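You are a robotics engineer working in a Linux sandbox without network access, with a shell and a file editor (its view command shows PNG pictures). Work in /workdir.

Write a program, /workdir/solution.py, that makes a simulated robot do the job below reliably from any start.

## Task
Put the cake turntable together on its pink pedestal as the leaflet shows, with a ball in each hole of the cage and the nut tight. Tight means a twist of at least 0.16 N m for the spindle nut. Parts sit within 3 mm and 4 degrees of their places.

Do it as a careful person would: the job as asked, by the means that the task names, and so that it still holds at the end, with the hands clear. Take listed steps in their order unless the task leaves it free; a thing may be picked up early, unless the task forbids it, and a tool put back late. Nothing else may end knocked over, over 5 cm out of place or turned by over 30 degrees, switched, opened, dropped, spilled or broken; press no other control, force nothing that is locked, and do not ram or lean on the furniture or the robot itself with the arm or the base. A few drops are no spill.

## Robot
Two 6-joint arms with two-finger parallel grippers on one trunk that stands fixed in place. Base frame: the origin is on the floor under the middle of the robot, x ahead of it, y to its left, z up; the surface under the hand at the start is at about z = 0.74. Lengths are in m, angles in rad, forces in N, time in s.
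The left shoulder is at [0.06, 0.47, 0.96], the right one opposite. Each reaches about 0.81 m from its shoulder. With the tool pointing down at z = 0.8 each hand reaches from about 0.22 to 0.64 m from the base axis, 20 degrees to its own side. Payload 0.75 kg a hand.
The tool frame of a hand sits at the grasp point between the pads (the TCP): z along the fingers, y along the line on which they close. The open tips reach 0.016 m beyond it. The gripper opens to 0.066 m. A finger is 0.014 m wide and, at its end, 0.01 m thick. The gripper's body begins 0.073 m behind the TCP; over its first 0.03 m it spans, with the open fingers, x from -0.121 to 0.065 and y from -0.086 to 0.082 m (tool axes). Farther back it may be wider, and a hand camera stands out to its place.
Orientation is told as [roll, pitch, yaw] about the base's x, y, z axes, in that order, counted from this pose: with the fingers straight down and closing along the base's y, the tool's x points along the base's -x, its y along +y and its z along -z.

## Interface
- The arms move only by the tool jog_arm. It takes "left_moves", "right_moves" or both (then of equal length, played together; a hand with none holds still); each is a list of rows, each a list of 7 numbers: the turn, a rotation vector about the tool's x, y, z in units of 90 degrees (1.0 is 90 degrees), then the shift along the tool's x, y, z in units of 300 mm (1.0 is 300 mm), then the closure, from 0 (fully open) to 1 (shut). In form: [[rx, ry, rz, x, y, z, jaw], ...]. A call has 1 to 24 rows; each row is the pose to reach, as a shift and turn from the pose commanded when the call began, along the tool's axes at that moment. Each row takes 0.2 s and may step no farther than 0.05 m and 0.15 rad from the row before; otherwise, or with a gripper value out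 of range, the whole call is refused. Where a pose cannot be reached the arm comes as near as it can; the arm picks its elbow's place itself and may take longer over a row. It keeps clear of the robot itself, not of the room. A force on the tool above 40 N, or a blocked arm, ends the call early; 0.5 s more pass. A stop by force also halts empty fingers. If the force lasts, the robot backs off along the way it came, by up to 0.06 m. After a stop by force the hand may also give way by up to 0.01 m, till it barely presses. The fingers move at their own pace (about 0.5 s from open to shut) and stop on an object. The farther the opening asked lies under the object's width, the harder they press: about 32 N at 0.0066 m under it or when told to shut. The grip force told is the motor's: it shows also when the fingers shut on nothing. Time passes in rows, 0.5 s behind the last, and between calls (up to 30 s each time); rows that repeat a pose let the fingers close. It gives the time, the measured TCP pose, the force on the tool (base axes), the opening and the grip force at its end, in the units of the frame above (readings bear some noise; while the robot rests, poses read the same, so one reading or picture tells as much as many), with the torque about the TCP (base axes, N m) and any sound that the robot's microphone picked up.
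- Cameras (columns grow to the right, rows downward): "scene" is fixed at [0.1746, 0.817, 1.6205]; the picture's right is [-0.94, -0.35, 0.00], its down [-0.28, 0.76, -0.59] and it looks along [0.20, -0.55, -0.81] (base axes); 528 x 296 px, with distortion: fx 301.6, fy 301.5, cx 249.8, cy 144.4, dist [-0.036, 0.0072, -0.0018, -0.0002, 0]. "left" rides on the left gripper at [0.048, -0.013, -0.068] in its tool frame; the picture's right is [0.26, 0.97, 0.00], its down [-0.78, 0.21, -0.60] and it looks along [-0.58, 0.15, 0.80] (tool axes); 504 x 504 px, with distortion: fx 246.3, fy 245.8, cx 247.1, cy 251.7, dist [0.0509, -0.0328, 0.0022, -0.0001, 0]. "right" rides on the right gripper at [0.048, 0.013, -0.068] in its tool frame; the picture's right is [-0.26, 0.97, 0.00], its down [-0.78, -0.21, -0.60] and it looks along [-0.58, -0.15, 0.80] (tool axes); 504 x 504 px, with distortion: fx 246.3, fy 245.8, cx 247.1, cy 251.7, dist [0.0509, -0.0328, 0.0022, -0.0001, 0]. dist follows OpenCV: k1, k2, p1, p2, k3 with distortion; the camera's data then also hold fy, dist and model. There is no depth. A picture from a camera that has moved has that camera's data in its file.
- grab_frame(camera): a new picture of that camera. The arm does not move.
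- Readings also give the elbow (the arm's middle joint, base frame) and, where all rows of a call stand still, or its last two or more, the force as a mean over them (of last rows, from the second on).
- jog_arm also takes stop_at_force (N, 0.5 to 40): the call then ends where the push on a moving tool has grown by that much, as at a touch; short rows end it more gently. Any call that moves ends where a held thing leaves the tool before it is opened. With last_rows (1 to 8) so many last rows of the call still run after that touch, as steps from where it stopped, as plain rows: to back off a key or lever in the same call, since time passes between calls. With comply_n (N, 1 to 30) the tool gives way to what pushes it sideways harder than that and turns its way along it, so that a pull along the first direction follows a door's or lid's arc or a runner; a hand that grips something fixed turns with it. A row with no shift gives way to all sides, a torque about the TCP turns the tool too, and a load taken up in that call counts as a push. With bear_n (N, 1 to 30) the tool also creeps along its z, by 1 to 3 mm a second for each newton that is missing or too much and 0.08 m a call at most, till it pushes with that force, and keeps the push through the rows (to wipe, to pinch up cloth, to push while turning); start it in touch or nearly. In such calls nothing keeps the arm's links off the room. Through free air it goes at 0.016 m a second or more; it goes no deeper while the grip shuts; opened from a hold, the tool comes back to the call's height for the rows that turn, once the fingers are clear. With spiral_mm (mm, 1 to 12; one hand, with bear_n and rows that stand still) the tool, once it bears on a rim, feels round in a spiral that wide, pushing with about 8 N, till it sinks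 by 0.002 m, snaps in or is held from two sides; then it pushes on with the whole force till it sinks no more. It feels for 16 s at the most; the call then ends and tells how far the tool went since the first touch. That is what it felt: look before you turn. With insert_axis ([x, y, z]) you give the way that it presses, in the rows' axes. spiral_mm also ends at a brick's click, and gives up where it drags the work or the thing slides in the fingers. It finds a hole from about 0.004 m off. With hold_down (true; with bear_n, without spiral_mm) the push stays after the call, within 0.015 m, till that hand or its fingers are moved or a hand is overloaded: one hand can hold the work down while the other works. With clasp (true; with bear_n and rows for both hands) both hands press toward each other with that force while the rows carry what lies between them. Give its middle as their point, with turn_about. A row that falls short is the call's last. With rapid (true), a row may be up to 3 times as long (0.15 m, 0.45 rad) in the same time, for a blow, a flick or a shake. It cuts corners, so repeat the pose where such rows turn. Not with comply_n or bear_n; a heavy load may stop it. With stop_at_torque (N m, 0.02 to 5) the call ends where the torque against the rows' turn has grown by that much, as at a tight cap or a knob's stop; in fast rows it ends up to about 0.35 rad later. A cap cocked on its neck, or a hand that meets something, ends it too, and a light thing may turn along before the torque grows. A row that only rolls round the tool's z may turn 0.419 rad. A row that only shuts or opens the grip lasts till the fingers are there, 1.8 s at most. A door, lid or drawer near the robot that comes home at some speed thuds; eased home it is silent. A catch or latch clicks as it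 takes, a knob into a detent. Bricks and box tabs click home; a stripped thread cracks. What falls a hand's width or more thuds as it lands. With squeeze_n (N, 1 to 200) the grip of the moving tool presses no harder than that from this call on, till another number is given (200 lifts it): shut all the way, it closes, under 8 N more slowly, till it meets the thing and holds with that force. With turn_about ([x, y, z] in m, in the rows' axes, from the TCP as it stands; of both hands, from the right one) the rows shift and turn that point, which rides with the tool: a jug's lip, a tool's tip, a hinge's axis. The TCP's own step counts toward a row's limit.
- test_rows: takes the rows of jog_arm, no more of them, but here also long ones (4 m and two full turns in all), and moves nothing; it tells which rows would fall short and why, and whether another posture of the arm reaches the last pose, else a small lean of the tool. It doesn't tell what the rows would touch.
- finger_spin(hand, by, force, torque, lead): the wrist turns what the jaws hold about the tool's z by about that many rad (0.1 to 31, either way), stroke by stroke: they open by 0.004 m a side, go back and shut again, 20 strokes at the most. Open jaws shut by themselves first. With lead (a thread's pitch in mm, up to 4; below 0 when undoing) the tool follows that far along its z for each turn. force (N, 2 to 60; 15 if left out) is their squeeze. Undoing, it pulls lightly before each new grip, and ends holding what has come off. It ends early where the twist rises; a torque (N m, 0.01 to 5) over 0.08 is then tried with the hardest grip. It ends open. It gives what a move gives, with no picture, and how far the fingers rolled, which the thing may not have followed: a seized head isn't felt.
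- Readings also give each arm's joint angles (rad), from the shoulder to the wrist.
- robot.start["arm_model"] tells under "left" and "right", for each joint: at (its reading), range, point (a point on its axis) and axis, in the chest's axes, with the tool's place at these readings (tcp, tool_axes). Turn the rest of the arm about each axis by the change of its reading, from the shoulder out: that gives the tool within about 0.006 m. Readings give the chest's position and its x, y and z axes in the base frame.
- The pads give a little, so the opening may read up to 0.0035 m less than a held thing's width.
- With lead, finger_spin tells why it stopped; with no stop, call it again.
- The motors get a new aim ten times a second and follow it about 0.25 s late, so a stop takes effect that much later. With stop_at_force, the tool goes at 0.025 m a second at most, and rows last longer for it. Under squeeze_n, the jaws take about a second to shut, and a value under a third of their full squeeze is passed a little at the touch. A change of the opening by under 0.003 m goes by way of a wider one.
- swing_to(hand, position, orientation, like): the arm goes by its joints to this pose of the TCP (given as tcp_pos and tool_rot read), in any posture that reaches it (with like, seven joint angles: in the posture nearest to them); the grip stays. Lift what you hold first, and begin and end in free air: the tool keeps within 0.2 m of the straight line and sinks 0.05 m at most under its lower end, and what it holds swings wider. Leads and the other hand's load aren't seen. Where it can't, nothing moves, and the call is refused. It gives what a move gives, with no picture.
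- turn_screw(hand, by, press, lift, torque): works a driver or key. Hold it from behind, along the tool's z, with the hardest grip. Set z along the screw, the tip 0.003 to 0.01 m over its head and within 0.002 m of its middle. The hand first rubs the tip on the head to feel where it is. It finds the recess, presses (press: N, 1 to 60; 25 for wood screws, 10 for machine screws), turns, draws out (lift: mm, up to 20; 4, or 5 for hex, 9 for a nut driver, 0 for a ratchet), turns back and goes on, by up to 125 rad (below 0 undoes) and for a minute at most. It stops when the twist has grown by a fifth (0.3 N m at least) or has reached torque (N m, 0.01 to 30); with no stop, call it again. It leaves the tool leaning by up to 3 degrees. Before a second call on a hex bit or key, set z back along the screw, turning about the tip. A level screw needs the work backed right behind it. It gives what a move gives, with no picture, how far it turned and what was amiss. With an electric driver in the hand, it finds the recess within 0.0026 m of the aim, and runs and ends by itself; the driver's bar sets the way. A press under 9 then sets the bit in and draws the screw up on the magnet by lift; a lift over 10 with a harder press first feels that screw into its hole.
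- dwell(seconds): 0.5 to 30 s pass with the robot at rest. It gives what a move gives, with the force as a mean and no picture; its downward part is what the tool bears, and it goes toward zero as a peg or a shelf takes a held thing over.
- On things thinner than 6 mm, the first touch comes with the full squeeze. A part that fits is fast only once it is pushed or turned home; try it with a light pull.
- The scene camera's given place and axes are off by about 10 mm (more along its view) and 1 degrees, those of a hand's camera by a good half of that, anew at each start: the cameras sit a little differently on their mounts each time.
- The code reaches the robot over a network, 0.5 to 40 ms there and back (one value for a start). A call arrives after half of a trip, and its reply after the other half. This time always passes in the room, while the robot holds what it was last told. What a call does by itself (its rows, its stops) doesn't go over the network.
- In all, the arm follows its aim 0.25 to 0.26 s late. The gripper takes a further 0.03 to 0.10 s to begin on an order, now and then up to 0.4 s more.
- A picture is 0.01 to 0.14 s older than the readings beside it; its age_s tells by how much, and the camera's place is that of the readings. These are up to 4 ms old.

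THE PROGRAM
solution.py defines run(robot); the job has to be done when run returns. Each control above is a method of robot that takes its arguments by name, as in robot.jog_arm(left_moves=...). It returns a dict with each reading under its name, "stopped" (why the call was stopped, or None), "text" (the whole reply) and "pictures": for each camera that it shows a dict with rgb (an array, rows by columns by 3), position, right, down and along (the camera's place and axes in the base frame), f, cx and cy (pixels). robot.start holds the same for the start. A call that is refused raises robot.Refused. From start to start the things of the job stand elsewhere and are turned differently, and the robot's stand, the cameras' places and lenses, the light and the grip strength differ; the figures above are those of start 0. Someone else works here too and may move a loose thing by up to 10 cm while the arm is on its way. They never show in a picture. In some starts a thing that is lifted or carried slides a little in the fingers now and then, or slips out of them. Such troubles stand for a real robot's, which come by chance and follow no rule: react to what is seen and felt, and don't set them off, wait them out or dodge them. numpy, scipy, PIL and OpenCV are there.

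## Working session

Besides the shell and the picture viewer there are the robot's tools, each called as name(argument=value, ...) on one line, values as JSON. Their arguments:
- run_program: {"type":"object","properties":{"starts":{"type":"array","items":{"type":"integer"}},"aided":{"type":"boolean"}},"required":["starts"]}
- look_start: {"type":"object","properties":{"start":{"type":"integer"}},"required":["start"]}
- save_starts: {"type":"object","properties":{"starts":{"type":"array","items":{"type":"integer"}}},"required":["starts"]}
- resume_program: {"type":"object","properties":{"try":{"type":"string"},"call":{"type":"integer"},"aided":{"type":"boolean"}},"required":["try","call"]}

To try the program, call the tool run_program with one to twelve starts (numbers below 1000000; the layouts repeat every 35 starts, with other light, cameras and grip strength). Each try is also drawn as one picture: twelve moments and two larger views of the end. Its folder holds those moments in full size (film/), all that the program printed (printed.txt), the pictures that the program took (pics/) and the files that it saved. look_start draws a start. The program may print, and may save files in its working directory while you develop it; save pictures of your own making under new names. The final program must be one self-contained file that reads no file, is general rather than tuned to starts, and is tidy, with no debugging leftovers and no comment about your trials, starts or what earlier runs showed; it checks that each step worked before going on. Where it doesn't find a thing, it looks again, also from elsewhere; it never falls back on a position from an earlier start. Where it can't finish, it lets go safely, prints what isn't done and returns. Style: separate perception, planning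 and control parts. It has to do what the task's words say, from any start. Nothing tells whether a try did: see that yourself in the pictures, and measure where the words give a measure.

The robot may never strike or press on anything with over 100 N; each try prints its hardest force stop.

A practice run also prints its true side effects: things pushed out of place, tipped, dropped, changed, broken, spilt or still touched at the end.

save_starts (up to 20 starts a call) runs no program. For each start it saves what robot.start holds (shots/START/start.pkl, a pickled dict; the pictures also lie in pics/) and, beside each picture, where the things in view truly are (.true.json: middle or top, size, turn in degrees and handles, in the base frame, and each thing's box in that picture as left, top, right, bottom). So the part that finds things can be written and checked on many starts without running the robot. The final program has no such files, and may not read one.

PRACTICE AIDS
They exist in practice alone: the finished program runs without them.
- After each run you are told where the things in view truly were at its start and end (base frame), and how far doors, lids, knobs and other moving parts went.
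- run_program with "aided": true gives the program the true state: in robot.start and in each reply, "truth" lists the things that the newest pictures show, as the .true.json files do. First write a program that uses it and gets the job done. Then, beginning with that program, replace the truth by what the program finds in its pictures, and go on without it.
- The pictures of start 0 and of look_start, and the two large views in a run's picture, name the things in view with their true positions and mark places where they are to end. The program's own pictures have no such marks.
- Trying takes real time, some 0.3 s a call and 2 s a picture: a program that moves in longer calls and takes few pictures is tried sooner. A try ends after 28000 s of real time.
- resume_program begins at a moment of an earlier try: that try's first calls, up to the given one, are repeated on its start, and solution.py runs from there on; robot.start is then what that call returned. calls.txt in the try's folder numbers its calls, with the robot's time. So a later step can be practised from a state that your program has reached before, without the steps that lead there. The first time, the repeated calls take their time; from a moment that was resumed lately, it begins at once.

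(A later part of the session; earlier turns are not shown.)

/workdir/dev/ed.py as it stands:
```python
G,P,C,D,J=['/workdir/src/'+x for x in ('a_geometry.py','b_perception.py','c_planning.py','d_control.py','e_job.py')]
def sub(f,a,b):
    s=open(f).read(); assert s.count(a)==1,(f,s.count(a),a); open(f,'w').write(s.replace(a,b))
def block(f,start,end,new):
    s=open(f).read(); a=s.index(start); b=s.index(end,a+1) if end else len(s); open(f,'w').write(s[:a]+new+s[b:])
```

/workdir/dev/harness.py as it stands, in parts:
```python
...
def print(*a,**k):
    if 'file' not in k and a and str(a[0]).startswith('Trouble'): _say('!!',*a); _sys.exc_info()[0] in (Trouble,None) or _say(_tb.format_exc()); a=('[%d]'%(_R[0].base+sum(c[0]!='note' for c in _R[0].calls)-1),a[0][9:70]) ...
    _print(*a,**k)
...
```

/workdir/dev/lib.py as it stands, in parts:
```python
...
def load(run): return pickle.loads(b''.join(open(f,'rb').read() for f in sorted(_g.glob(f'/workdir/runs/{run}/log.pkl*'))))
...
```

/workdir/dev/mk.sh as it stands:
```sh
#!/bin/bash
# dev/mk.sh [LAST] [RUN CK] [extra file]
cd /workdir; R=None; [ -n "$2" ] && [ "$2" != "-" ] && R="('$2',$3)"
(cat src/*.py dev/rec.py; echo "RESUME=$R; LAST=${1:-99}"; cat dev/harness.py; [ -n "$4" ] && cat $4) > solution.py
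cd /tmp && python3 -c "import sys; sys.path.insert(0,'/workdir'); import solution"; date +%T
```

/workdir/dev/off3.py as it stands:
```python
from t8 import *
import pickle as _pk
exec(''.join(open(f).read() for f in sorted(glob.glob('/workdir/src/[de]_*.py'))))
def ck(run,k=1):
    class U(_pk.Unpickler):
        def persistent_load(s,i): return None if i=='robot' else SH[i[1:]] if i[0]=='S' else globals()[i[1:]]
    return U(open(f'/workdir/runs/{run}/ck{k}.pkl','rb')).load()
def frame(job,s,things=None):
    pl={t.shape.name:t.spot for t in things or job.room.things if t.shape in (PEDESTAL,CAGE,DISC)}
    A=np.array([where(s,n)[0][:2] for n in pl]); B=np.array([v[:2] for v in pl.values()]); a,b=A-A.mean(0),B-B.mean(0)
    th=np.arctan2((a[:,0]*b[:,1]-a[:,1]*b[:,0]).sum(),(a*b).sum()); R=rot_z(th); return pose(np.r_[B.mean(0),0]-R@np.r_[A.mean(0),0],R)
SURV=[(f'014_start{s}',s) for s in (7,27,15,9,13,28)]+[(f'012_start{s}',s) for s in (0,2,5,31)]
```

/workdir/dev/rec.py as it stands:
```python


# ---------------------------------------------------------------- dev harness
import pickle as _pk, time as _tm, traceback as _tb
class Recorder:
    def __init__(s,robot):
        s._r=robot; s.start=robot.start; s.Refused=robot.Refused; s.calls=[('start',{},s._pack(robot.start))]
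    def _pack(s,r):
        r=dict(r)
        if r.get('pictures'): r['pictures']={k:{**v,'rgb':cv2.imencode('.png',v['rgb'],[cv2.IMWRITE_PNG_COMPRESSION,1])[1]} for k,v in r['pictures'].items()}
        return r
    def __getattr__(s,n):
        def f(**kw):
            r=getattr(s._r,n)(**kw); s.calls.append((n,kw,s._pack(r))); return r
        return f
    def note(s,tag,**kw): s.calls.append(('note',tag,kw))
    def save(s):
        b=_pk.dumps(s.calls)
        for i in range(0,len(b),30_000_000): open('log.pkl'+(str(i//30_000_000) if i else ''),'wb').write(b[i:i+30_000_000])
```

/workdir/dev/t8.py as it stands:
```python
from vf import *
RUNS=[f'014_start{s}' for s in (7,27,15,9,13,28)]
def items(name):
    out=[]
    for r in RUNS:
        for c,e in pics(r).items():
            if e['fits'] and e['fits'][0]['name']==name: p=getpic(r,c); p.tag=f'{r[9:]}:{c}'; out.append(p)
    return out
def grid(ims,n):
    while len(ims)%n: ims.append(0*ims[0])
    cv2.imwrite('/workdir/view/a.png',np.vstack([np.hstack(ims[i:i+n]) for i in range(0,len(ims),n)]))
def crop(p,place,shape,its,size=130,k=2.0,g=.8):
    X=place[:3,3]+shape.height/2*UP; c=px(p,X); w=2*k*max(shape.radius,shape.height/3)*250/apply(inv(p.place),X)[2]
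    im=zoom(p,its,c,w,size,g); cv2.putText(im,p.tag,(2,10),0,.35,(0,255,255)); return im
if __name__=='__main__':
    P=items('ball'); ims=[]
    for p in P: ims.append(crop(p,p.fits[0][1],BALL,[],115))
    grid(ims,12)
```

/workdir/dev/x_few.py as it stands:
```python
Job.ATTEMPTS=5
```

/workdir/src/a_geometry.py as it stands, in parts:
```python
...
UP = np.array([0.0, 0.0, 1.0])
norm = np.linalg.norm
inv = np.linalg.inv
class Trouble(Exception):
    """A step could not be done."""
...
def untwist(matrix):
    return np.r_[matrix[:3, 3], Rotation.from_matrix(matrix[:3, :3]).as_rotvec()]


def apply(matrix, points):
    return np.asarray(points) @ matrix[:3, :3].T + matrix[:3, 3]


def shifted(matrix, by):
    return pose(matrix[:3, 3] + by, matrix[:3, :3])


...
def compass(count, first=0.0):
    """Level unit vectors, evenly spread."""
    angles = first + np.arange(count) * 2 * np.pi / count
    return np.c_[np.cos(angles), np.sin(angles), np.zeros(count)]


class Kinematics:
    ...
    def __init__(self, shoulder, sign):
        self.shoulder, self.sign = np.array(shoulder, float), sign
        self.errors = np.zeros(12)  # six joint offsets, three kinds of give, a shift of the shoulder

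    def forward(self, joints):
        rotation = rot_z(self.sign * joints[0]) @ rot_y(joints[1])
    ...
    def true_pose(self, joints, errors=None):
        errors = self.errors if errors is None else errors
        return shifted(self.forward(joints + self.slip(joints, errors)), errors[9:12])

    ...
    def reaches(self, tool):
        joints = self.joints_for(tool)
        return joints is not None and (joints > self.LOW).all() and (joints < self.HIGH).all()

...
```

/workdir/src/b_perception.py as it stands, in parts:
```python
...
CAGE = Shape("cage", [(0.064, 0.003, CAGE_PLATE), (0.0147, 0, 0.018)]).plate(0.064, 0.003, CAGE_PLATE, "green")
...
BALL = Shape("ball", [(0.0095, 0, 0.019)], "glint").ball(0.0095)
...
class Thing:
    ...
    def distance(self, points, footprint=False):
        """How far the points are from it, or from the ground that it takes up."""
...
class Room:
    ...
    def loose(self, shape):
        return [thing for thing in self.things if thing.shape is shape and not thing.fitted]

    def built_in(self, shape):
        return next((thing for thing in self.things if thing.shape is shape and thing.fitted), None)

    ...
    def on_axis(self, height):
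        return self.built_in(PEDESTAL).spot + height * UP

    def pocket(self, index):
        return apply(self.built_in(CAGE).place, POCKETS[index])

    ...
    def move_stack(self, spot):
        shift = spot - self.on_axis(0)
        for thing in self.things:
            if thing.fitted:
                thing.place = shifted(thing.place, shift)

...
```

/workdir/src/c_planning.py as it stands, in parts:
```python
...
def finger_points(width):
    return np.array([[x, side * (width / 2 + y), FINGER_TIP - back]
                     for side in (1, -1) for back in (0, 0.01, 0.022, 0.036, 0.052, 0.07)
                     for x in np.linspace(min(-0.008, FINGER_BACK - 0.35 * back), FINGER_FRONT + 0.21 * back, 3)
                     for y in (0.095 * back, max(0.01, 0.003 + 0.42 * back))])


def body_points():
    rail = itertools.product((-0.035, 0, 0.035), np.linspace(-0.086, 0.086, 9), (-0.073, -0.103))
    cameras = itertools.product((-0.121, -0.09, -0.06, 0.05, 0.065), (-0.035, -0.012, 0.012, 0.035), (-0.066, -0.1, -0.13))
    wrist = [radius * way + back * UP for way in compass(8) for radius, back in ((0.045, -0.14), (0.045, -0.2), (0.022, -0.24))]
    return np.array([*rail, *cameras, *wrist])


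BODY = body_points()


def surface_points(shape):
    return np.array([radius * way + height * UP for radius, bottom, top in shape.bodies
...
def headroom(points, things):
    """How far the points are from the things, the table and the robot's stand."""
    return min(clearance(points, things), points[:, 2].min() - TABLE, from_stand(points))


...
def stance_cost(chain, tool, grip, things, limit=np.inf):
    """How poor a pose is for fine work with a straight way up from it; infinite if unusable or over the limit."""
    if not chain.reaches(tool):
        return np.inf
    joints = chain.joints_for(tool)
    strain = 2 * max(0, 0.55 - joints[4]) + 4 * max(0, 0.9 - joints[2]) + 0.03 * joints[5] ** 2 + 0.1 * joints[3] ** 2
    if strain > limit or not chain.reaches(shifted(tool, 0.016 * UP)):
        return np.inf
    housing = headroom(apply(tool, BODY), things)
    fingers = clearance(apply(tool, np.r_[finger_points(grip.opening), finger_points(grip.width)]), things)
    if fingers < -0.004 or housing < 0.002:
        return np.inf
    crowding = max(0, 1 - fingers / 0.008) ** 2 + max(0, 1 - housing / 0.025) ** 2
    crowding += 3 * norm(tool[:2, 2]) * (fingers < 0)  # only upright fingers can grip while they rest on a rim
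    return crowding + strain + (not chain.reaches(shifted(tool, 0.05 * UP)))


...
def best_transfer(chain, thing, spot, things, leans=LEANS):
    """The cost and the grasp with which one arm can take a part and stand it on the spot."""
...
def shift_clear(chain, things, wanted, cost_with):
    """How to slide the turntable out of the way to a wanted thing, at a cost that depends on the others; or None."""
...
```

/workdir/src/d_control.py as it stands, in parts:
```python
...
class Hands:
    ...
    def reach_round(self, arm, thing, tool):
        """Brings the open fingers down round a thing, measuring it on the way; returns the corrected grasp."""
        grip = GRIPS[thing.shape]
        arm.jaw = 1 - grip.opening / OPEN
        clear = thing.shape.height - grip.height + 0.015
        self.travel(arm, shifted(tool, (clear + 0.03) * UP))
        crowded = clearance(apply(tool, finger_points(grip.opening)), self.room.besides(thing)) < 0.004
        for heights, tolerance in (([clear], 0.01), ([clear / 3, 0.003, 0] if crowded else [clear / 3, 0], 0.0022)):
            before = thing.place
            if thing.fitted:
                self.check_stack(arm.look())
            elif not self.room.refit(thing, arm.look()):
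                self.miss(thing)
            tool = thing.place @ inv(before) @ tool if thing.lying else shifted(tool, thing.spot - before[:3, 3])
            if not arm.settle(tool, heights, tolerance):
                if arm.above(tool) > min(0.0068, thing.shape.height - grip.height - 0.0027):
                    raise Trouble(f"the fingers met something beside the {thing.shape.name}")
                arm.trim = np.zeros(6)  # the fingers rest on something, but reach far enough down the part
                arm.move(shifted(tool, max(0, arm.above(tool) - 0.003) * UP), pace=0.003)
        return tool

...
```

View /workdir/runs/041_start222/film.png

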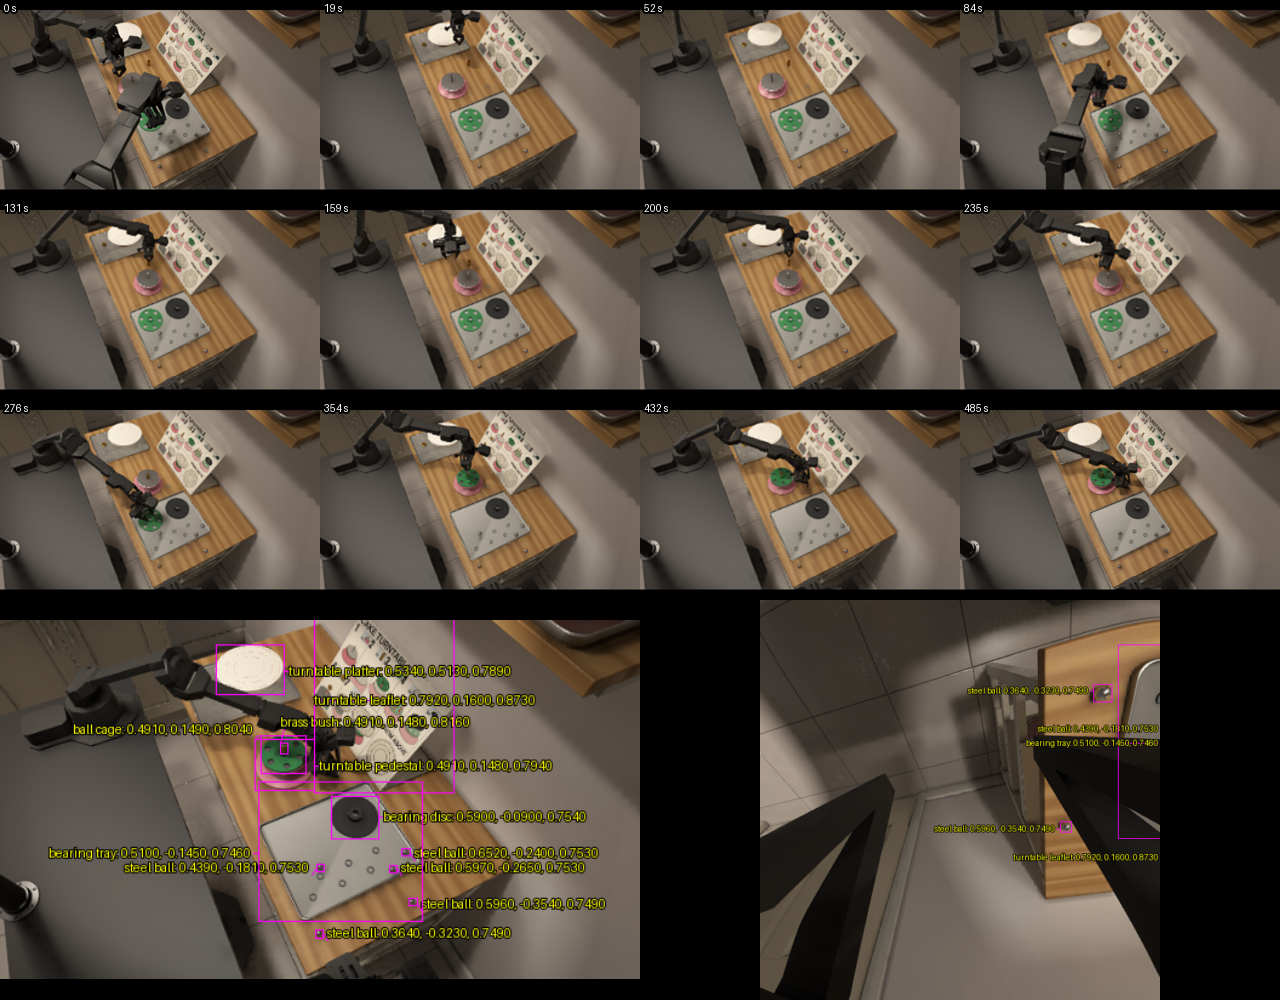

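```bash
cd /workdir/dev; export OMP_NUM_THREADS=1 OPENBLAS_NUM_THREADS=1; cat > /tmp/t1.py <<'EOF'
import sys; sys.path.insert(0,'/workdir/dev')
from off3 import *
np.set_printoptions(precision=4,suppress=True)
job=ck('041_start222',4); H=job.hands; room=job.room
L=[r for n,k,r in load('041_start222') if n!='note' and 'time' in r and 'left_joint angles' in r]
room.move_stack(np.array([.4915,.1485,.740]))
for r in L[-3:]:
    j=np.delete(r['left_joint angles'],2); T=H.left.chain.true_pose(j); print(T[:3,3], r['left_wrist_force'], r['left_ft_torque'], r['left_width'])
print(T)
cage=room.built_in(CAGE); pts=apply(T,BODY); d=cage.distance(pts); i=np.argsort(d)[:4]; print(BODY[i],d[i])
pts=apply(T,finger_points(.034)); d=cage.distance(pts); i=np.argsort(d)[:3]; print(finger_points(.034)[i],d[i])
ring=cage.spot+0.064*compass(48)+0.008*UP; q=apply(inv(T),ring); print(q[np.argsort(q[:,2])[::-1][:48]][::2][:0]); print(q[norm(q[:,:2],axis=1)<.13])
EOF
python3 /tmp/t1.py
```

```text
[0.61   0.0537 0.7866] [-13.6, 9.8, 4.2] [0.3, 0.23, 0.01] 0.0338
[0.6094 0.055  0.7721] [-17.4, 12.6, 11.2] [0.51, 0.65, -0.04] 0.0338
[0.6133 0.0522 0.7709] [-11.7, 9.1, 14.1] [0.73, 1.06, -0.05] 0.0338
[[-0.6693  0.6     0.4382  0.6133]
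 [ 0.4996  0.8    -0.3324  0.0522]
 [-0.55   -0.0035 -0.8352  0.7709]
 [ 0.      0.      0.      1.    ]]
[[ 0.065  0.012 -0.066]
 [ 0.065 -0.012 -0.066]
 [ 0.065  0.035 -0.066]
 [ 0.065 -0.035 -0.066]] [0.0072 0.0075 0.0106 0.0134]
[[ 0.0227  0.0237 -0.0548]
 [ 0.0227 -0.0237 -0.0548]
 [ 0.0227  0.0494 -0.0548]] [0.044  0.0457 0.0515]
[]
[[ 0.0695  0.0423 -0.0836]
 [ 0.074   0.0486 -0.0866]
 [ 0.0792  0.0542 -0.0901]
 [ 0.085   0.059  -0.0939]
 [ 0.0912  0.0627 -0.098 ]
 [ 0.0978  0.0655 -0.1023]
 [ 0.1047  0.0672 -0.1069]
 [ 0.113  -0.0601 -0.1118]
 [ 0.1061 -0.0597 -0.1072]
 [ 0.0992 -0.0581 -0.1027]
 [ 0.0925 -0.0555 -0.0984]
 [ 0.0862 -0.0519 -0.0942]
 [ 0.0804 -0.0473 -0.0904]
 [ 0.075  -0.0419 -0.0869]
 [ 0.0704 -0.0356 -0.0838]
 [ 0.0664 -0.0287 -0.0813]
 [ 0.0632 -0.0213 -0.0792]
 [ 0.0609 -0.0134 -0.0777]
 [ 0.0594 -0.0052 -0.0768]
 [ 0.0589  0.0032 -0.0764]
 [ 0.0593  0.0115 -0.0767]
 [ 0.0605  0.0198 -0.0776]
 [ 0.0627  0.0277 -0.0791]
 [ 0.0657  0.0353 -0.0811]]
```

```bash
cd /workdir; for r in 029 031 035 037; do echo == $r; grep -h "!!" runs/${r}_*/dev.txt | sed 's/.*Trouble: //; s/stopped in row [0-9]*//; s/[0-9.]* N/N/' | cut -c1-110 | sort | uniq -c | sort -rn; done
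```

```text
== 029
      9 the right arm stopped short ( (right hand): the force on the tool passed its limit at N (the readings are from
      8 the hand met something over the cage.
      3 the left arm stopped short ( (left hand): the held thing left the tool; the commanded pose is now the measured
      1 the nut is not where it was.
      1 no nut can be found.
== 031
      9 the left arm stopped short ( (left hand): the force on the tool passed its limit at N (the readings are from a
      9 no nut can be found.
      6 there is no room to set the platter aside.
      6 the bush is not where it was.
      2 there is no clear way for the hand.
      2 the nut is not where it was.
      1 the platter is not where it was.
      1 the left arm stopped short ( (left hand): the held thing left the tool; the commanded pose is now the measured
      1 the fingers met something beside the ball.
      1 the disc is not where it was.
      1 no bush can be found.
== 035
      7 no nut can be found.
      6 the fingers met something beside the bush.
      5 the platter does not go over the hub.
      2 the nut is not where it was.
      2 the left arm stopped short ( (left hand): the held thing left the tool; the commanded pose is now the measured
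      2 the disc is not where it was.
      1 the right arm stopped short ( (right hand): the force on the tool passed its limit at N (the readings are from
      1 the platter is not where it was.
      1 the pedestal is not where it was.
      1 the left arm stopped short ( (left hand): the force on the tool passed its limit at N (the readings are from a
      1 the fingers did not close on the platter.
== 037
      8 no hand can bring the ball.
      3 there is no room to set the platter aside.
      3 the left arm stopped short ( (left hand): the held thing left the tool; the commanded pose is now the measured
      3 no nut can be found.
      2 the pedestal is not where it was.
      1 the nut is not where it was.
```

```bash
cd /workdir; export OMP_NUM_THREADS=1 OPENBLAS_NUM_THREADS=1; cat > /tmp/e1.py <<'EOF'
from ed import *
block(C,'''def body_points():''','''BODY = body_points()''','''def body_points():
    """Points on the fingers' rail, the housing of the camera, and the wrist."""
    rail = itertools.product((-0.035, 0, 0.035), np.linspace(-0.086, 0.086, 9), (-0.073, -0.088, -0.103))
    front = itertools.product((-0.09, -0.06, 0.05), (-0.035, -0.012, 0.012, 0.035), (-0.066, -0.1))
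    ends = itertools.product((-0.121, 0.065), (-0.035, -0.012, 0.012, 0.035), np.linspace(-0.066, -0.13, 7))
    wrist = [radius * way + back * UP for way in compass(8)
             for radius, back in ((0.045, -0.14), (0.045, -0.17), (0.045, -0.2), (0.022, -0.24))]
    return np.array([*rail, *front, *ends, *wrist])


''')
sub(C,'''    return crowding + strain + (not chain.reaches(shifted(tool, 0.05 * UP)))''','''    snags = sum(norm(untwist(inv(snag) @ tool) / np.repeat([0.03, 0.35], 3)) < 1 for snag in chain.snags)
    return crowding + strain + snags + (not chain.reaches(shifted(tool, 0.05 * UP)))''')
sub(G,'''a shift of the shoulder
''','''a shift of the shoulder
        self.snags = []  # poses on the way to which the hand has met something
''')
sub(D,'''                    raise Trouble(f"the fingers met something beside''','''                    arm.chain.snags.append(tool)
                    raise Trouble(f"the fingers met something beside''')
EOF
PYTHONPATH=dev:$PYTHONPATH python3 /tmp/e1.py
sed -i 's/job.hands.__dict__.setdefault(.searches.,0);/[a.chain.__dict__.setdefault("snags",[]) for a in job.hands.arms];/' dev/harness.py
sed -i "s|    return U(open(f'/workdir/runs/{run}/ck{k}.pkl','rb')).load()|    job=U(open(f'/workdir/runs/{run}/ck{k}.pkl','rb')).load(); [a.chain.__dict__.setdefault('snags',[]) for a in job.hands.arms]; return job|" dev/off3.py
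cat > /tmp/t1.py <<'EOF'
import sys; sys.path.insert(0,'/workdir/dev')
from off3 import *
np.set_printoptions(precision=4,suppress=True)
job=ck('041_start222',4); H=job.hands; room=job.room
thing=min(room.loose(BALL), key=lambda thing: norm(thing.spot - room.on_axis(0))); print(thing.spot, room.on_axis(0))
def cost_with(things): return min(best_transfer(arm.chain, thing, thing.spot, things)[0] for arm in H.arms)
t=time.time(); s=shift_clear(H.left.chain, room.things, thing, cost_with); print(s,time.time()-t)
room.move_stack(room.on_axis(0)+s)
for a in H.arms:
    c,T=best_transfer(a.chain,thing,room.pocket(0),room.things); print(c,T if T is None else (T[:3,2],headroom(apply(T,BODY),room.things)))
EOF
cd dev; python3 /tmp/t1.py; cat dry2.py | head -50
```

```text
[0.6084 0.0543 0.74  ] [0.5223 0.1278 0.7402]
[-0.0693  0.04    0.    ] 19.816102981567383
2.512064424469228 (array([ 0.4232, -0.321 , -0.8473]), np.float64(0.018201356350226593))
inf None
from dry import *
def quick(s,what,seed):
    T=full_world(s)
    if T is None: return None
    tag=disturb(T,what,np.random.default_rng([s,seed])) if what else ''
    if what and not tag: return None
    room=Room(); room.things=T; h=FH(room); t0=time.process_time(); ch=h.left.chain
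    try:
        h.log.append(' '+tag+'d%.3f'%norm((room.on_axis(0)-ch.shoulder)[:2])); h.bring_stack_nearer()
        for sh,rest in ((BUSH,RACE),(CAGE,RACE),*[(BALL,i) for i in range(6)],(DISC,DISC_SEAT),(NUT,NUT_START)):
            if not room.loose(sh): continue
            t=h.locate(sh)
            for k in range(2):
                arms=sorted(h.arms,key=lambda a:norm(a.chain.shoulder-t.spot))
                if any(np.isfinite(best_grasp(a.chain,sh,t.spot,room.besides(t),LEANS,SLIDES if sh is BALL else (0.,))[0]) for a in arms): break
                h.log.append(' blocked %s %s'%(sh.name,t.spot[:2].round(2))); h.clear_way(t)
            spot=room.pocket(rest)+.0062*UP if sh is BALL else room.on_axis(rest)
            if not any(np.isfinite(best_grasp(a.chain,sh,spot,room.besides(t))[0]) for a in h.arms): h.log.append(' !! noplace '+sh.name)
            if sh is NUT and not ch.reaches(grasp_pose(NUT,spot+.022*UP,nut_attitude(ch,spot,STROKE))): h.log.append(' !! nut reach')
            t.place,t.fitted=pose(spot),True
        if what in ('pedestal','platter'):
            P=room.loose(PLATTER)[0]; O=room.besides(P); side,b,dip,depth=best_rim_grasp(ch,P.spot,room.on_axis(HUB_TOP),SKIRT+P.spot[2]-floor_at(P.spot,O),O); h.log.append(' P%.2f'%dip)
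    except Trouble as e: h.log.append(' !! '+str(e))
    return '%d/%d'%(s,seed)+''.join(h.log)+' %.0fs'%(time.process_time()-t0)
if __name__=='__main__':
    what=sys.argv[1] if sys.argv[1]!='-' else None
    for seed in eval(sys.argv[2]):
        for s in [int(a) for a in sys.argv[3:]] or range(35):
            r=quick(s,what,seed)
            if r: print(r,flush=True)
```

```bash
cd /workdir/dev; export OMP_NUM_THREADS=1 OPENBLAS_NUM_THREADS=1; timeout 500 python3 dry2.py - [0] 2>&1 | cut -c1-120 | paste -sd' ' | fold -w 200; cd ..; dev/mk.sh 11 037_start222 4 dev/x_few.py
```

```text
0/0 d0.350 3s 1/0 d0.387 3s 2/0 d0.424 2s 3/0 d0.470 3s 4/0 d0.334 3s 5/0 d0.538 3s 6/0 d0.517 3s 7/0 d0.535 3s 8/0 d0.430 3s 9/0 d0.454 3s 10/0 d0.512 3s 11/0 d0.432 3s 12/0 d0.495 3s 13/0 d0.535 3s 
14/0 d0.384 3s 15/0 d0.464 2s 16/0 d0.476 3s 17/0 d0.501 3s 18/0 d0.500 2s 19/0 d0.461 4s 20/0 d0.585 pull[pedestal 35 0.1] 3s 21/0 d0.569 2s 22/0 d0.356 3s 23/0 d0.448 3s 24/0 d0.392 3s 25/0 d0.492 3
s 26/0 d0.373 2s 27/0 d0.441 2s 28/0 d0.481 3s 29/0 d0.475 5s 30/0 d0.467 4s 31/0 d0.424 3s 32/0 d0.473 2s 33/0 d0.526 2s 34/0 d0.456 2s
00:40:33
```

resume_program(try="037_start222", call=159)

```text
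start 222: the program ran to its end; ended at 839 s after 228 calls; force stops 0; side effects: none; picture: runs/042_start222/film.png
truly, at the start (base frame, m): turntable pedestal middle [0.432, 0.143, 0.794], turned -25.0 degrees; brass bush middle [0.584, 0.254, 0.761], turned 16.0 degrees; ball cage middle [0.43, -0.09, 0.753], turned -90.0 degrees; steel ball middle [0.596, -0.354, 0.749], turned 112.0 degrees; steel ball middle [0.611, 0.054, 0.749], turned 125.0 degrees; steel ball middle [0.597, -0.265, 0.753], turned 21.0 degrees; steel ball middle [0.364, -0.323, 0.749], turned -153.0 degrees; steel ball middle [0.652, -0.24, 0.753], turned -134.0 degrees; steel ball middle [0.439, -0.181, 0.753], turned 81.0 degrees; bearing disc middle [0.59, -0.09, 0.754], turned -90.0 degrees; turntable platter middle [0.534, 0.513, 0.789], turned -91.0 degrees; spindle nut middle [0.391, 0.537, 0.75], turned 1.0 degrees; bearing tray middle [0.51, -0.145, 0.746], turned -90.0 degrees
truly, at the end (base frame, m): turntable pedestal middle [0.464, 0.164, 0.794], turned -24.0 degrees; brass bush middle [0.463, 0.164, 0.816], turned 9.0 degrees; ball cage middle [0.463, 0.164, 0.804], turned -101.0 degrees; steel ball middle [0.498, 0.133, 0.804], turned -151.0 degrees; steel ball middle [0.508, 0.18, 0.804], turned 152.0 degrees; steel ball middle [0.418, 0.15, 0.804], turned 45.0 degrees; steel ball middle [0.454, 0.118, 0.804], turned -109.0 degrees; steel ball middle [0.428, 0.196, 0.804], turned -13.0 degrees; steel ball middle [0.472, 0.211, 0.804], turned -157.0 degrees; bearing disc middle [0.59, -0.09, 0.754], turned -90.0 degrees; turntable platter middle [0.534, 0.513, 0.789], turned -91.0 degrees; spindle nut middle [0.391, 0.537, 0.75], turned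 1.0 degrees; turntable leaflet middle [0.792, 0.16, 0.873], turned -90.0 degrees; bearing tray middle [0.51, -0.145, 0.746], turned -90.0 degrees; platter tray middle [0.489, 0.514, 0.772], turned -91.0 degrees
ok 10
```

```bash
cd /workdir; df -h /workdir | tail -1; dev/mk.sh 99
```

```text
/dev/vda        252G  6.7G   75G   9% /
01:00:50
```

run_program(starts=[234,235,236,237,238,239,240,241,242,243,244,245])

```text
start 234: the program ran to its end; ended at 1224 s after 717 calls; force stops 0; side effects: none; picture: runs/043_start234/film.png
truly, at the start (base frame, m): turntable pedestal middle [0.369, 0.228, 0.794], turned -2.0 degrees; brass bush middle [0.347, 0.648, 0.765], turned -37.0 degrees; ball cage middle [0.375, -0.004, 0.753], turned -160.0 degrees; steel ball middle [0.563, -0.086, 0.753], turned 36.0 degrees; steel ball middle [0.564, 0.122, 0.749], turned 162.0 degrees; steel ball middle [0.559, -0.232, 0.749], turned -118.0 degrees; steel ball middle [0.522, 0.224, 0.749], turned 138.0 degrees; steel ball middle [0.587, -0.126, 0.753], turned -13.0 degrees; steel ball middle [0.38, -0.216, 0.749], turned 150.0 degrees; bearing disc middle [0.54, 0.01, 0.754], turned -90.0 degrees; turntable platter middle [0.38, 0.488, 0.763], turned -1.0 degrees; bearing tray middle [0.46, -0.045, 0.746], turned -90.0 degrees
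truly, at the end (base frame, m): turntable pedestal middle [0.371, 0.227, 0.794], turned -2.0 degrees; turntable platter middle [0.37, 0.228, 0.839], turned -28.0 degrees; platter tray middle [0.449, 0.576, 0.772], turned -90.0 degrees
[369] no nut can be found. ok 14

start 235: the program ran to its end; ended at 1144 s after 680 calls; force stops 0; side effects: none; picture: runs/043_start235/film.png
truly, at the start (base frame, m): turntable pedestal middle [0.489, 0.229, 0.794], turned 69.0 degrees; brass bush middle [0.304, 0.216, 0.761], turned -88.0 degrees; ball cage middle [0.38, -0.007, 0.753], turned -90.0 degrees; steel ball middle [0.355, -0.18, 0.753], turned -120.0 degrees; steel ball middle [0.526, -0.1, 0.753], turned -48.0 degrees; steel ball middle [0.505, -0.271, 0.749], turned 114.0 degrees; steel ball middle [0.582, -0.108, 0.753], turned -41.0 degrees; steel ball middle [0.565, -0.188, 0.753], turned 127.0 degrees; steel ball middle [0.525, -0.177, 0.753], turned 161.0 degrees; bearing disc middle [0.54, -0.008, 0.754], turned -90.0 degrees; turntable platter middle [0.501, 0.524, 0.789], turned -92.0 degrees; spindle nut middle [0.296, 0.294, 0.746], turned 25.0 degrees; bearing tray middle [0.459, -0.063, 0.746], turned -90.0 degrees
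truly, at the end (base frame, m): turntable pedestal middle [0.49, 0.229, 0.794], turned 69.0 degrees; turntable platter middle [0.491, 0.229, 0.839], turned -124.0 degrees; platter tray middle [0.454, 0.526, 0.772], turned -92.0 degrees
[51] the left arm stopped short (stopped in row 6 (left hand): the ok 14

start 236: the program ran to its end; ended at 1056 s after 663 calls; force stops 0; side effects: none; picture: runs/043_start236/film.png
truly, at the start (base frame, m): turntable pedestal middle [0.38, 0.278, 0.794], turned -114.0 degrees; brass bush middle [0.349, 0.42, 0.761], turned 121.0 degrees; ball cage middle [0.394, 0.056, 0.753], turned 86.0 degrees; steel ball middle [0.324, -0.21, 0.749], turned -94.0 degrees; steel ball middle [0.471, -0.208, 0.749], turned 23.0 degrees; steel ball middle [0.453, -0.075, 0.753], turned 23.0 degrees; steel ball middle [0.592, 0.257, 0.749], turned -95.0 degrees; steel ball middle [0.613, -0.046, 0.753], turned -140.0 degrees; steel ball middle [0.406, -0.193, 0.749], turned 97.0 degrees; bearing disc middle [0.54, 0.06, 0.754], turned -90.0 degrees; turntable platter middle [0.369, 0.605, 0.763], turned 171.0 degrees; spindle nut middle [0.541, 0.594, 0.75], turned -44.0 degrees; bearing tray middle [0.46, 0.005, 0.746], turned -90.0 degrees
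truly, at the end (base frame, m): turntable pedestal middle [0.381, 0.277, 0.794], turned -114.0 degrees; ball cage middle [0.381, 0.276, 0.804], turned 113.0 degrees; steel ball middle [0.353, 0.238, 0.804], turned -38.0 degrees; steel ball middle [0.4, 0.233, 0.804], turned 79.0 degrees; bearing disc middle [0.381, 0.277, 0.824], turned -35.0 degrees; turntable platter middle [0.382, 0.277, 0.839], turned 151.0 degrees; platter tray middle [0.449, 0.63, 0.772], turned -87.0 degrees
ok 14

start 237: the program ran to its end; ended at 1023 s after 631 calls; force stops 0; side effects: none; picture: runs/043_start237/film.png
truly, at the start (base frame, m): turntable pedestal middle [0.486, 0.357, 0.794], turned -84.0 degrees; brass bush middle [0.607, 0.343, 0.761], turned -75.0 degrees; ball cage middle [0.38, 0.11, 0.753], turned -90.0 degrees; steel ball middle [0.535, -0.049, 0.753], turned -107.0 degrees; steel ball middle [0.488, -0.058, 0.753], turned 22.0 degrees; steel ball middle [0.421, -0.145, 0.749], turned 138.0 degrees; steel ball middle [0.364, 0.283, 0.749], turned 87.0 degrees; steel ball middle [0.546, 0.001, 0.756], turned 8.0 degrees; steel ball middle [0.58, -0.047, 0.753], turned -110.0 degrees; bearing disc middle [0.556, 0.109, 0.754], turned 167.0 degrees; turntable platter middle [0.406, 0.772, 0.763], turned 170.0 degrees; spindle nut middle [0.314, 0.494, 0.746], turned -87.0 degrees; turntable leaflet middle [0.742, 0.36, 0.873], turned -90.0 degrees; platter tray middle [0.454, 0.682, 0.772], turned -89.0 degrees
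truly, at the end (base frame, m): turntable pedestal middle [0.489, 0.356, 0.794], turned -84.0 degrees; ball cage middle [0.489, 0.356, 0.804], turned -59.0 degrees; bearing disc middle [0.489, 0.356, 0.824], turned -158.0 degrees; turntable platter middle [0.489, 0.355, 0.839], turned 117.0 degrees; platter tray middle [0.454, 0.682, 0.772], turned -89.0 degrees
ok 14

start 238: the program ran to its end; ended at 1308 s after 796 calls; force stops 0; side effects: none; picture: runs/043_start238/film.png
truly, at the start (base frame, m): turntable pedestal middle [0.324, 0.067, 0.794], turned -14.0 degrees; brass bush middle [0.502, 0.186, 0.761], turned 18.0 degrees; ball cage middle [0.37, -0.199, 0.753], turned -93.0 degrees; steel ball middle [0.464, 0.034, 0.749], turned -166.0 degrees; steel ball middle [0.263, -0.082, 0.749], turned 15.0 degrees; steel ball middle [0.525, -0.02, 0.749], turned -77.0 degrees; steel ball middle [0.484, -0.306, 0.753], turned 61.0 degrees; steel ball middle [0.544, -0.354, 0.753], turned 35.0 degrees; steel ball middle [0.579, -0.017, 0.749], turned 175.0 degrees; bearing disc middle [0.53, -0.206, 0.754], turned -93.0 degrees; turntable platter middle [0.491, 0.368, 0.789], turned -88.0 degrees; spindle nut middle [0.342, 0.428, 0.75], turned 106.0 degrees; bearing tray middle [0.448, -0.258, 0.746], turned -93.0 degrees
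truly, at the end (base frame, m): turntable pedestal middle [0.325, 0.073, 0.794], turned -11.0 degrees; turntable platter middle [0.326, 0.071, 0.839], turned -130.0 degrees; platter tray middle [0.444, 0.369, 0.772], turned -88.0 degrees; bearing tray middle [0.448, -0.258, 0.746], turned -93.0 degrees
ok 14

start 239: the program ran to its end; ended at 1180 s after 681 calls; force stops 0; side effects: none; picture: runs/043_start239/film.png
truly, at the start (base frame, m): turntable pedestal middle [0.401, 0.139, 0.794], turned 5.0 degrees; brass bush middle [0.352, 0.506, 0.765], turned 140.0 degrees; ball cage middle [0.38, -0.09, 0.753], turned -90.0 degrees; steel ball middle [0.542, -0.305, 0.749], turned -98.0 degrees; steel ball middle [0.277, -0.09, 0.749], turned 104.0 degrees; steel ball middle [0.46, -0.273, 0.753], turned 125.0 degrees; steel ball middle [0.324, -0.345, 0.749], turned -112.0 degrees; steel ball middle [0.272, -0.147, 0.749], turned -73.0 degrees; steel ball middle [0.448, 0.013, 0.749], turned -157.0 degrees; bearing disc middle [0.555, -0.104, 0.754], turned 5.0 degrees; turntable platter middle [0.489, 0.458, 0.789], turned -90.0 degrees; spindle nut middle [0.527, 0.185, 0.746], turned -154.0 degrees; bearing tray middle [0.46, -0.145, 0.746], turned -90.0 degrees; turntable leaflet middle [0.742, 0.16, 0.873], turned -90.0 degrees
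truly, at the end (base frame, m): turntable pedestal middle [0.402, 0.138, 0.794], turned 5.0 degrees; turntable platter middle [0.402, 0.137, 0.839], turned -129.0 degrees; platter tray middle [0.441, 0.46, 0.772], turned -90.0 degrees; bearing tray middle [0.46, -0.145, 0.746], turned -90.0 degrees
ok 14

start 240: the program ran to its end; ended at 1102 s after 673 calls; force stops 0; side effects: none; picture: runs/043_start240/film.png
truly, at the start (base frame, m): turntable pedestal middle [0.39, 0.14, 0.794], turned -163.0 degrees; brass bush middle [0.35, 0.555, 0.765], turned -56.0 degrees; ball cage middle [0.38, -0.09, 0.753], turned -90.0 degrees; steel ball middle [0.331, -0.329, 0.749], turned 86.0 degrees; steel ball middle [0.269, -0.225, 0.749], turned -26.0 degrees; steel ball middle [0.685, -0.194, 0.749], turned -86.0 degrees; steel ball middle [0.404, 0.049, 0.749], turned -168.0 degrees; steel ball middle [0.57, 0.125, 0.749], turned 114.0 degrees; steel ball middle [0.548, -0.237, 0.753], turned -84.0 degrees; bearing disc middle [0.54, -0.09, 0.754], turned -90.0 degrees; turntable platter middle [0.505, 0.465, 0.789], turned -90.0 degrees; spindle nut middle [0.528, 0.246, 0.746], turned -94.0 degrees; bearing tray middle [0.46, -0.145, 0.746], turned -90.0 degrees
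truly, at the end (base frame, m): turntable pedestal middle [0.391, 0.138, 0.794], turned -163.0 degrees; ball cage middle [0.391, 0.137, 0.804], turned -110.0 degrees; bearing disc middle [0.392, 0.137, 0.824], turned -98.0 degrees; turntable platter middle [0.392, 0.136, 0.839], turned -138.0 degrees; platter tray middle [0.457, 0.466, 0.772], turned -90.0 degrees; bearing tray middle [0.46, -0.145, 0.746], turned -90.0 degrees
[366] the nut has not caught the thread. ok 14

start 241: the program ran to its end; ended at 1048 s after 638 calls; force stops 0; side effects: none; picture: runs/043_start241/film.png
truly, at the start (base frame, m): turntable pedestal middle [0.444, 0.29, 0.794], turned 1.0 degrees; brass bush middle [0.365, 0.451, 0.765], turned -74.0 degrees; ball cage middle [0.38, 0.01, 0.753], turned -90.0 degrees; steel ball middle [0.575, -0.195, 0.749], turned 32.0 degrees; steel ball middle [0.264, -0.054, 0.749], turned -101.0 degrees; steel ball middle [0.496, -0.256, 0.749], turned -2.0 degrees; steel ball middle [0.387, -0.227, 0.749], turned -135.0 degrees; steel ball middle [0.554, -0.068, 0.753], turned -132.0 degrees; steel ball middle [0.417, -0.105, 0.753], turned 137.0 degrees; bearing disc middle [0.54, 0.01, 0.754], turned -90.0 degrees; turntable platter middle [0.505, 0.565, 0.789], turned -90.0 degrees; spindle nut middle [0.283, 0.323, 0.746], turned -86.0 degrees; bearing tray middle [0.46, -0.045, 0.746], turned -90.0 degrees
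truly, at the end (base frame, m): turntable pedestal middle [0.445, 0.29, 0.794], turned 1.0 degrees; turntable platter middle [0.446, 0.29, 0.839], turned -130.0 degrees; platter tray middle [0.457, 0.565, 0.772], turned -90.0 degrees
ok 14

start 242: the program ran to its end; ended at 1068 s after 644 calls; force stops 0; side effects: none; picture: runs/043_start242/film.png
truly, at the start (base frame, m): turntable pedestal middle [0.487, 0.266, 0.794], turned -8.0 degrees; brass bush middle [0.313, 0.352, 0.761], turned -105.0 degrees; ball cage middle [0.38, 0.06, 0.753], turned -90.0 degrees; steel ball middle [0.286, 0.186, 0.749], turned 26.0 degrees; steel ball middle [0.516, -0.114, 0.753], turned 142.0 degrees; steel ball middle [0.272, -0.149, 0.749], turned -31.0 degrees; steel ball middle [0.433, -0.192, 0.749], turned 115.0 degrees; steel ball middle [0.587, -0.113, 0.753], turned -23.0 degrees; steel ball middle [0.362, -0.115, 0.753], turned 141.0 degrees; bearing disc middle [0.55, 0.068, 0.754], turned 164.0 degrees; turntable platter middle [0.379, 0.684, 0.763], turned -29.0 degrees; spindle nut middle [0.316, 0.244, 0.746], turned -69.0 degrees; bearing tray middle [0.46, 0.005, 0.746], turned -90.0 degrees
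truly, at the end (base frame, m): turntable pedestal middle [0.488, 0.266, 0.794], turned -8.0 degrees; ball cage middle [0.488, 0.265, 0.804], turned -68.0 degrees; turntable platter middle [0.489, 0.266, 0.839], turned -64.0 degrees; platter tray middle [0.46, 0.615, 0.772], turned -90.0 degrees
[319] the disc is not where it was. ok 14

start 243: the program ran to its end; ended at 1161 s after 696 calls; force stops 0; side effects: none; picture: runs/043_start243/film.png
truly, at the start (base frame, m): turntable pedestal middle [0.474, 0.146, 0.794], turned 175.0 degrees; brass bush middle [0.328, 0.499, 0.765], turned 29.0 degrees; ball cage middle [0.38, -0.09, 0.753], turned -90.0 degrees; steel ball middle [0.585, -0.257, 0.753], turned -108.0 degrees; steel ball middle [0.441, -0.21, 0.753], turned -106.0 degrees; steel ball middle [0.395, 0.018, 0.749], turned -164.0 degrees; steel ball middle [0.494, -0.353, 0.749], turned 40.0 degrees; steel ball middle [0.278, -0.046, 0.749], turned -65.0 degrees; steel ball middle [0.475, 0.005, 0.749], turned 169.0 degrees; bearing disc middle [0.54, -0.09, 0.754], turned -90.0 degrees; turntable platter middle [0.49, 0.493, 0.789], turned -92.0 degrees; spindle nut middle [0.55, 0.296, 0.746], turned -32.0 degrees; bearing tray middle [0.46, -0.145, 0.746], turned -90.0 degrees
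truly, at the end (base frame, m): turntable pedestal middle [0.475, 0.146, 0.794], turned 175.0 degrees; turntable platter middle [0.476, 0.146, 0.839], turned -116.0 degrees; platter tray middle [0.441, 0.497, 0.772], turned -92.0 degrees
[184] the right arm stopped short (stopped in row 4 (right hand): t [203] the right arm stopped short (stopped in row 4 (right hand): t ok 14

start 244: the program ran to its end; ended at 878 s after 416 calls; force stops 0; side effects: none; picture: runs/043_start244/film.png
truly, at the start (base frame, m): turntable pedestal middle [0.485, 0.306, 0.794], turned 6.0 degrees; brass bush middle [0.429, 0.488, 0.765], turned -125.0 degrees; ball cage middle [0.38, 0.06, 0.753], turned -90.0 degrees; steel ball middle [0.315, -0.062, 0.753], turned -35.0 degrees; steel ball middle [0.614, 0.217, 0.749], turned 38.0 degrees; steel ball middle [0.367, 0.163, 0.749], turned 91.0 degrees; steel ball middle [0.398, -0.178, 0.749], turned 174.0 degrees; steel ball middle [0.42, -0.09, 0.754], turned -52.0 degrees; steel ball middle [0.277, -0.102, 0.749], turned -176.0 degrees; bearing disc middle [0.54, 0.06, 0.754], turned -90.0 degrees; turntable platter middle [0.394, 0.687, 0.763], turned -108.0 degrees; spindle nut middle [0.296, 0.239, 0.746], turned -178.0 degrees; bearing tray middle [0.46, 0.005, 0.746], turned -90.0 degrees; turntable leaflet middle [0.748, 0.291, 0.873], turned -90.0 degrees; platter tray middle [0.452, 0.599, 0.772], turned -92.0 degrees
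truly, at the end (base frame, m): turntable pedestal middle [0.485, 0.306, 0.794], turned 6.0 degrees; brass bush middle [0.484, 0.306, 0.816], turned -149.0 degrees; ball cage middle [0.484, 0.305, 0.804], turned -58.0 degrees; steel ball middle [0.309, 0.151, 0.753], turned 17.0 degrees; steel ball middle [0.531, 0.306, 0.804], turned 19.0 degrees; steel ball middle [0.506, 0.346, 0.804], turned 180.0 degrees; steel ball middle [0.437, 0.304, 0.804], turned -140.0 degrees; steel ball middle [0.458, 0.346, 0.804], turned 16.0 degrees; steel ball middle [0.115, -0.113, 0.055], turned -105.0 degrees; bearing disc middle [0.522, 0.095, 0.754], turned -89.0 degrees; turntable platter middle [0.394, 0.687, 0.763], turned -108.0 degrees; spindle nut middle [0.296, 0.239, 0.746], turned -178.0 degrees; platter tray middle [0.452, 0.599, 0.772], turned -92.0 degrees
[183] the ball is not where it was. [199] the fingers met something beside the ball. [202] the ball is not where it was. [266] the ball is not where it was. [310] the ball is not where it was. [324] the ball is not where it was. [343] the ball is not where it was. [366] the ball is not where it was. [376] the ball is not where it was. [393] the right arm stopped short (stopped in row 5 (right hand): t [412] the right arm stopped short (row 1 (row 1: the arm can't take FAILED 8 ball 5

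start 245: the program ran to its end; ended at 1027 s after 647 calls; force stops 1, the hardest at 40 N; side effects: none; picture: runs/043_start245/film.png
truly, at the start (base frame, m): turntable pedestal middle [0.339, 0.259, 0.794], turned 121.0 degrees; brass bush middle [0.279, 0.496, 0.761], turned -35.0 degrees; ball cage middle [0.38, 0.01, 0.753], turned -90.0 degrees; steel ball middle [0.403, -0.073, 0.753], turned -52.0 degrees; steel ball middle [0.54, 0.162, 0.749], turned -116.0 degrees; steel ball middle [0.445, 0.112, 0.749], turned 119.0 degrees; steel ball middle [0.425, -0.061, 0.753], turned -113.0 degrees; steel ball middle [0.57, -0.13, 0.753], turned -156.0 degrees; steel ball middle [0.386, -0.168, 0.753], turned -80.0 degrees; bearing disc middle [0.54, 0.01, 0.754], turned -90.0 degrees; turntable platter middle [0.505, 0.565, 0.789], turned -90.0 degrees; spindle nut middle [0.338, 0.494, 0.75], turned -75.0 degrees; bearing tray middle [0.46, -0.045, 0.746], turned -90.0 degrees
truly, at the end (base frame, m): turntable pedestal middle [0.34, 0.258, 0.794], turned 121.0 degrees; turntable platter middle [0.341, 0.258, 0.839], turned -152.0 degrees; platter tray middle [0.456, 0.566, 0.772], turned -90.0 degrees
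[171] the left arm stopped short (stopped in row 1 (left hand): the ok 14
```

```bash
cd /workdir; grep -v "fit holes" runs/043_start244/dev.txt | sed 's/ r [0-9.None]*//g' | cut -c1-150 | awk '$1<=40 || ($1>=172 && $1<=215)' | head -90
```

```text
0 STEP 0 finding the parts
172   l move [337.8, -0.2, 802.0] lean 0.00 miss [-0.6, 2.8, -3.1] w 17.1 
174   l move [461.5, 347.1, 857.9] lean 0.00 miss [-0.6, -0.2, -0.4] w 17.1 
175   fit ball [459.7, 347.5, 841.2] moved [-1.2, -0.1, 0.6] tilt [-1.7, -0.4] 0.938 15
175   held ball [1.2, -0.4, 16.2] [0.1, -0.7, -1000.0] at [459.7, 347.5, 841.2] [-1.7, -0.4]
177   l move [462.5, 347.3, 822.1] lean 0.00 miss [-0.5, 0.4, -0.2] w 17.1 
178   l move [462.5, 347.3, 817.1] lean 0.00 miss [0.4, 0.2, 1.0] w 17.1 
179   l jaw 0.034 w 33.9 0.1 
180   l move [462.5, 347.3, 862.1] lean 0.00 miss [-0.6, 1.8, 0.1] w 33.9 
181 STEP 7 ball 4
182   l move [315.7, -62.0, 816.7] lean 0.24 miss [-1.5, 0.2, 1.2] w 33.9 
183 !! Trouble: the ball is not where it was.
184   l move [315.7, -62.0, 856.7] lean 0.24 miss [-1.1, 0.8, -2.5] w 33.9 
186   l move [320.0, 500.0, 970.0] lean 0.00 miss [-1.4, -1.0, 0.6] w 33.9 
187  move [284.0, -56.2, 947.3] lean 0.18 miss [1.2, -0.5, 0.0] w 33.9 
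189  move [313.9, -61.8, 950.0] lean 0.00 miss [-1.4, -0.4, -0.4] w 33.9 
191  move [332.1, -86.2, 947.3] lean 0.18 miss [0.2, 0.3, 0.2] w 33.9 
194  move [276.0, -100.9, 812.5] lean 0.00 miss [-1.4, -0.2, 0.2] w 33.9 
196  move [273.4, -101.9, 782.5] lean 0.00 miss [-0.2, -1.3, -0.4] w 33.9 
198  move [267.7, -93.8, 766.2] lean 0.00 miss [1.6, -0.2, 2.4] w 33.3 
199  move [267.7, -93.8, 758.0] lean 0.00 miss [2.0, 2.3, 10.6] w 35.6 
199 !! Trouble: the fingers met something beside the ball.
200  move [267.7, -93.8, 798.0] lean 0.00 miss [0.2, -1.0, -0.0] w 33.9 
201  move [264.6, -92.4, 812.5] lean 0.00 miss [-0.4, -0.9, 0.1] w 33.9 
202 !! Trouble: the ball is not where it was.
203  move [264.6, -92.4, 852.5] lean 0.00 miss [-1.3, -1.1, -0.4] w 33.9 
204  move [237.1, -89.8, 947.3] lean 0.18 miss [0.8, -0.7, 1.1] w 33.9 
206  move [267.2, -93.8, 950.0] lean 0.00 miss [-1.0, -1.2, -0.7] w 33.9 
208  move [286.7, -117.2, 947.3] lean 0.18 miss [-0.7, 1.2, 1.5] w 33.9 
211  move [396.9, -177.2, 812.5] lean 0.00 miss [0.0, -0.4, -0.1] w 33.9 
213  move [397.2, -178.4, 782.5] lean 0.00 miss [-0.1, -0.7, -0.2] w 33.9 
215  move [397.7, -178.3, 766.2] lean 0.00 miss [-1.5, -1.5, -2.1] w 33.9 
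```

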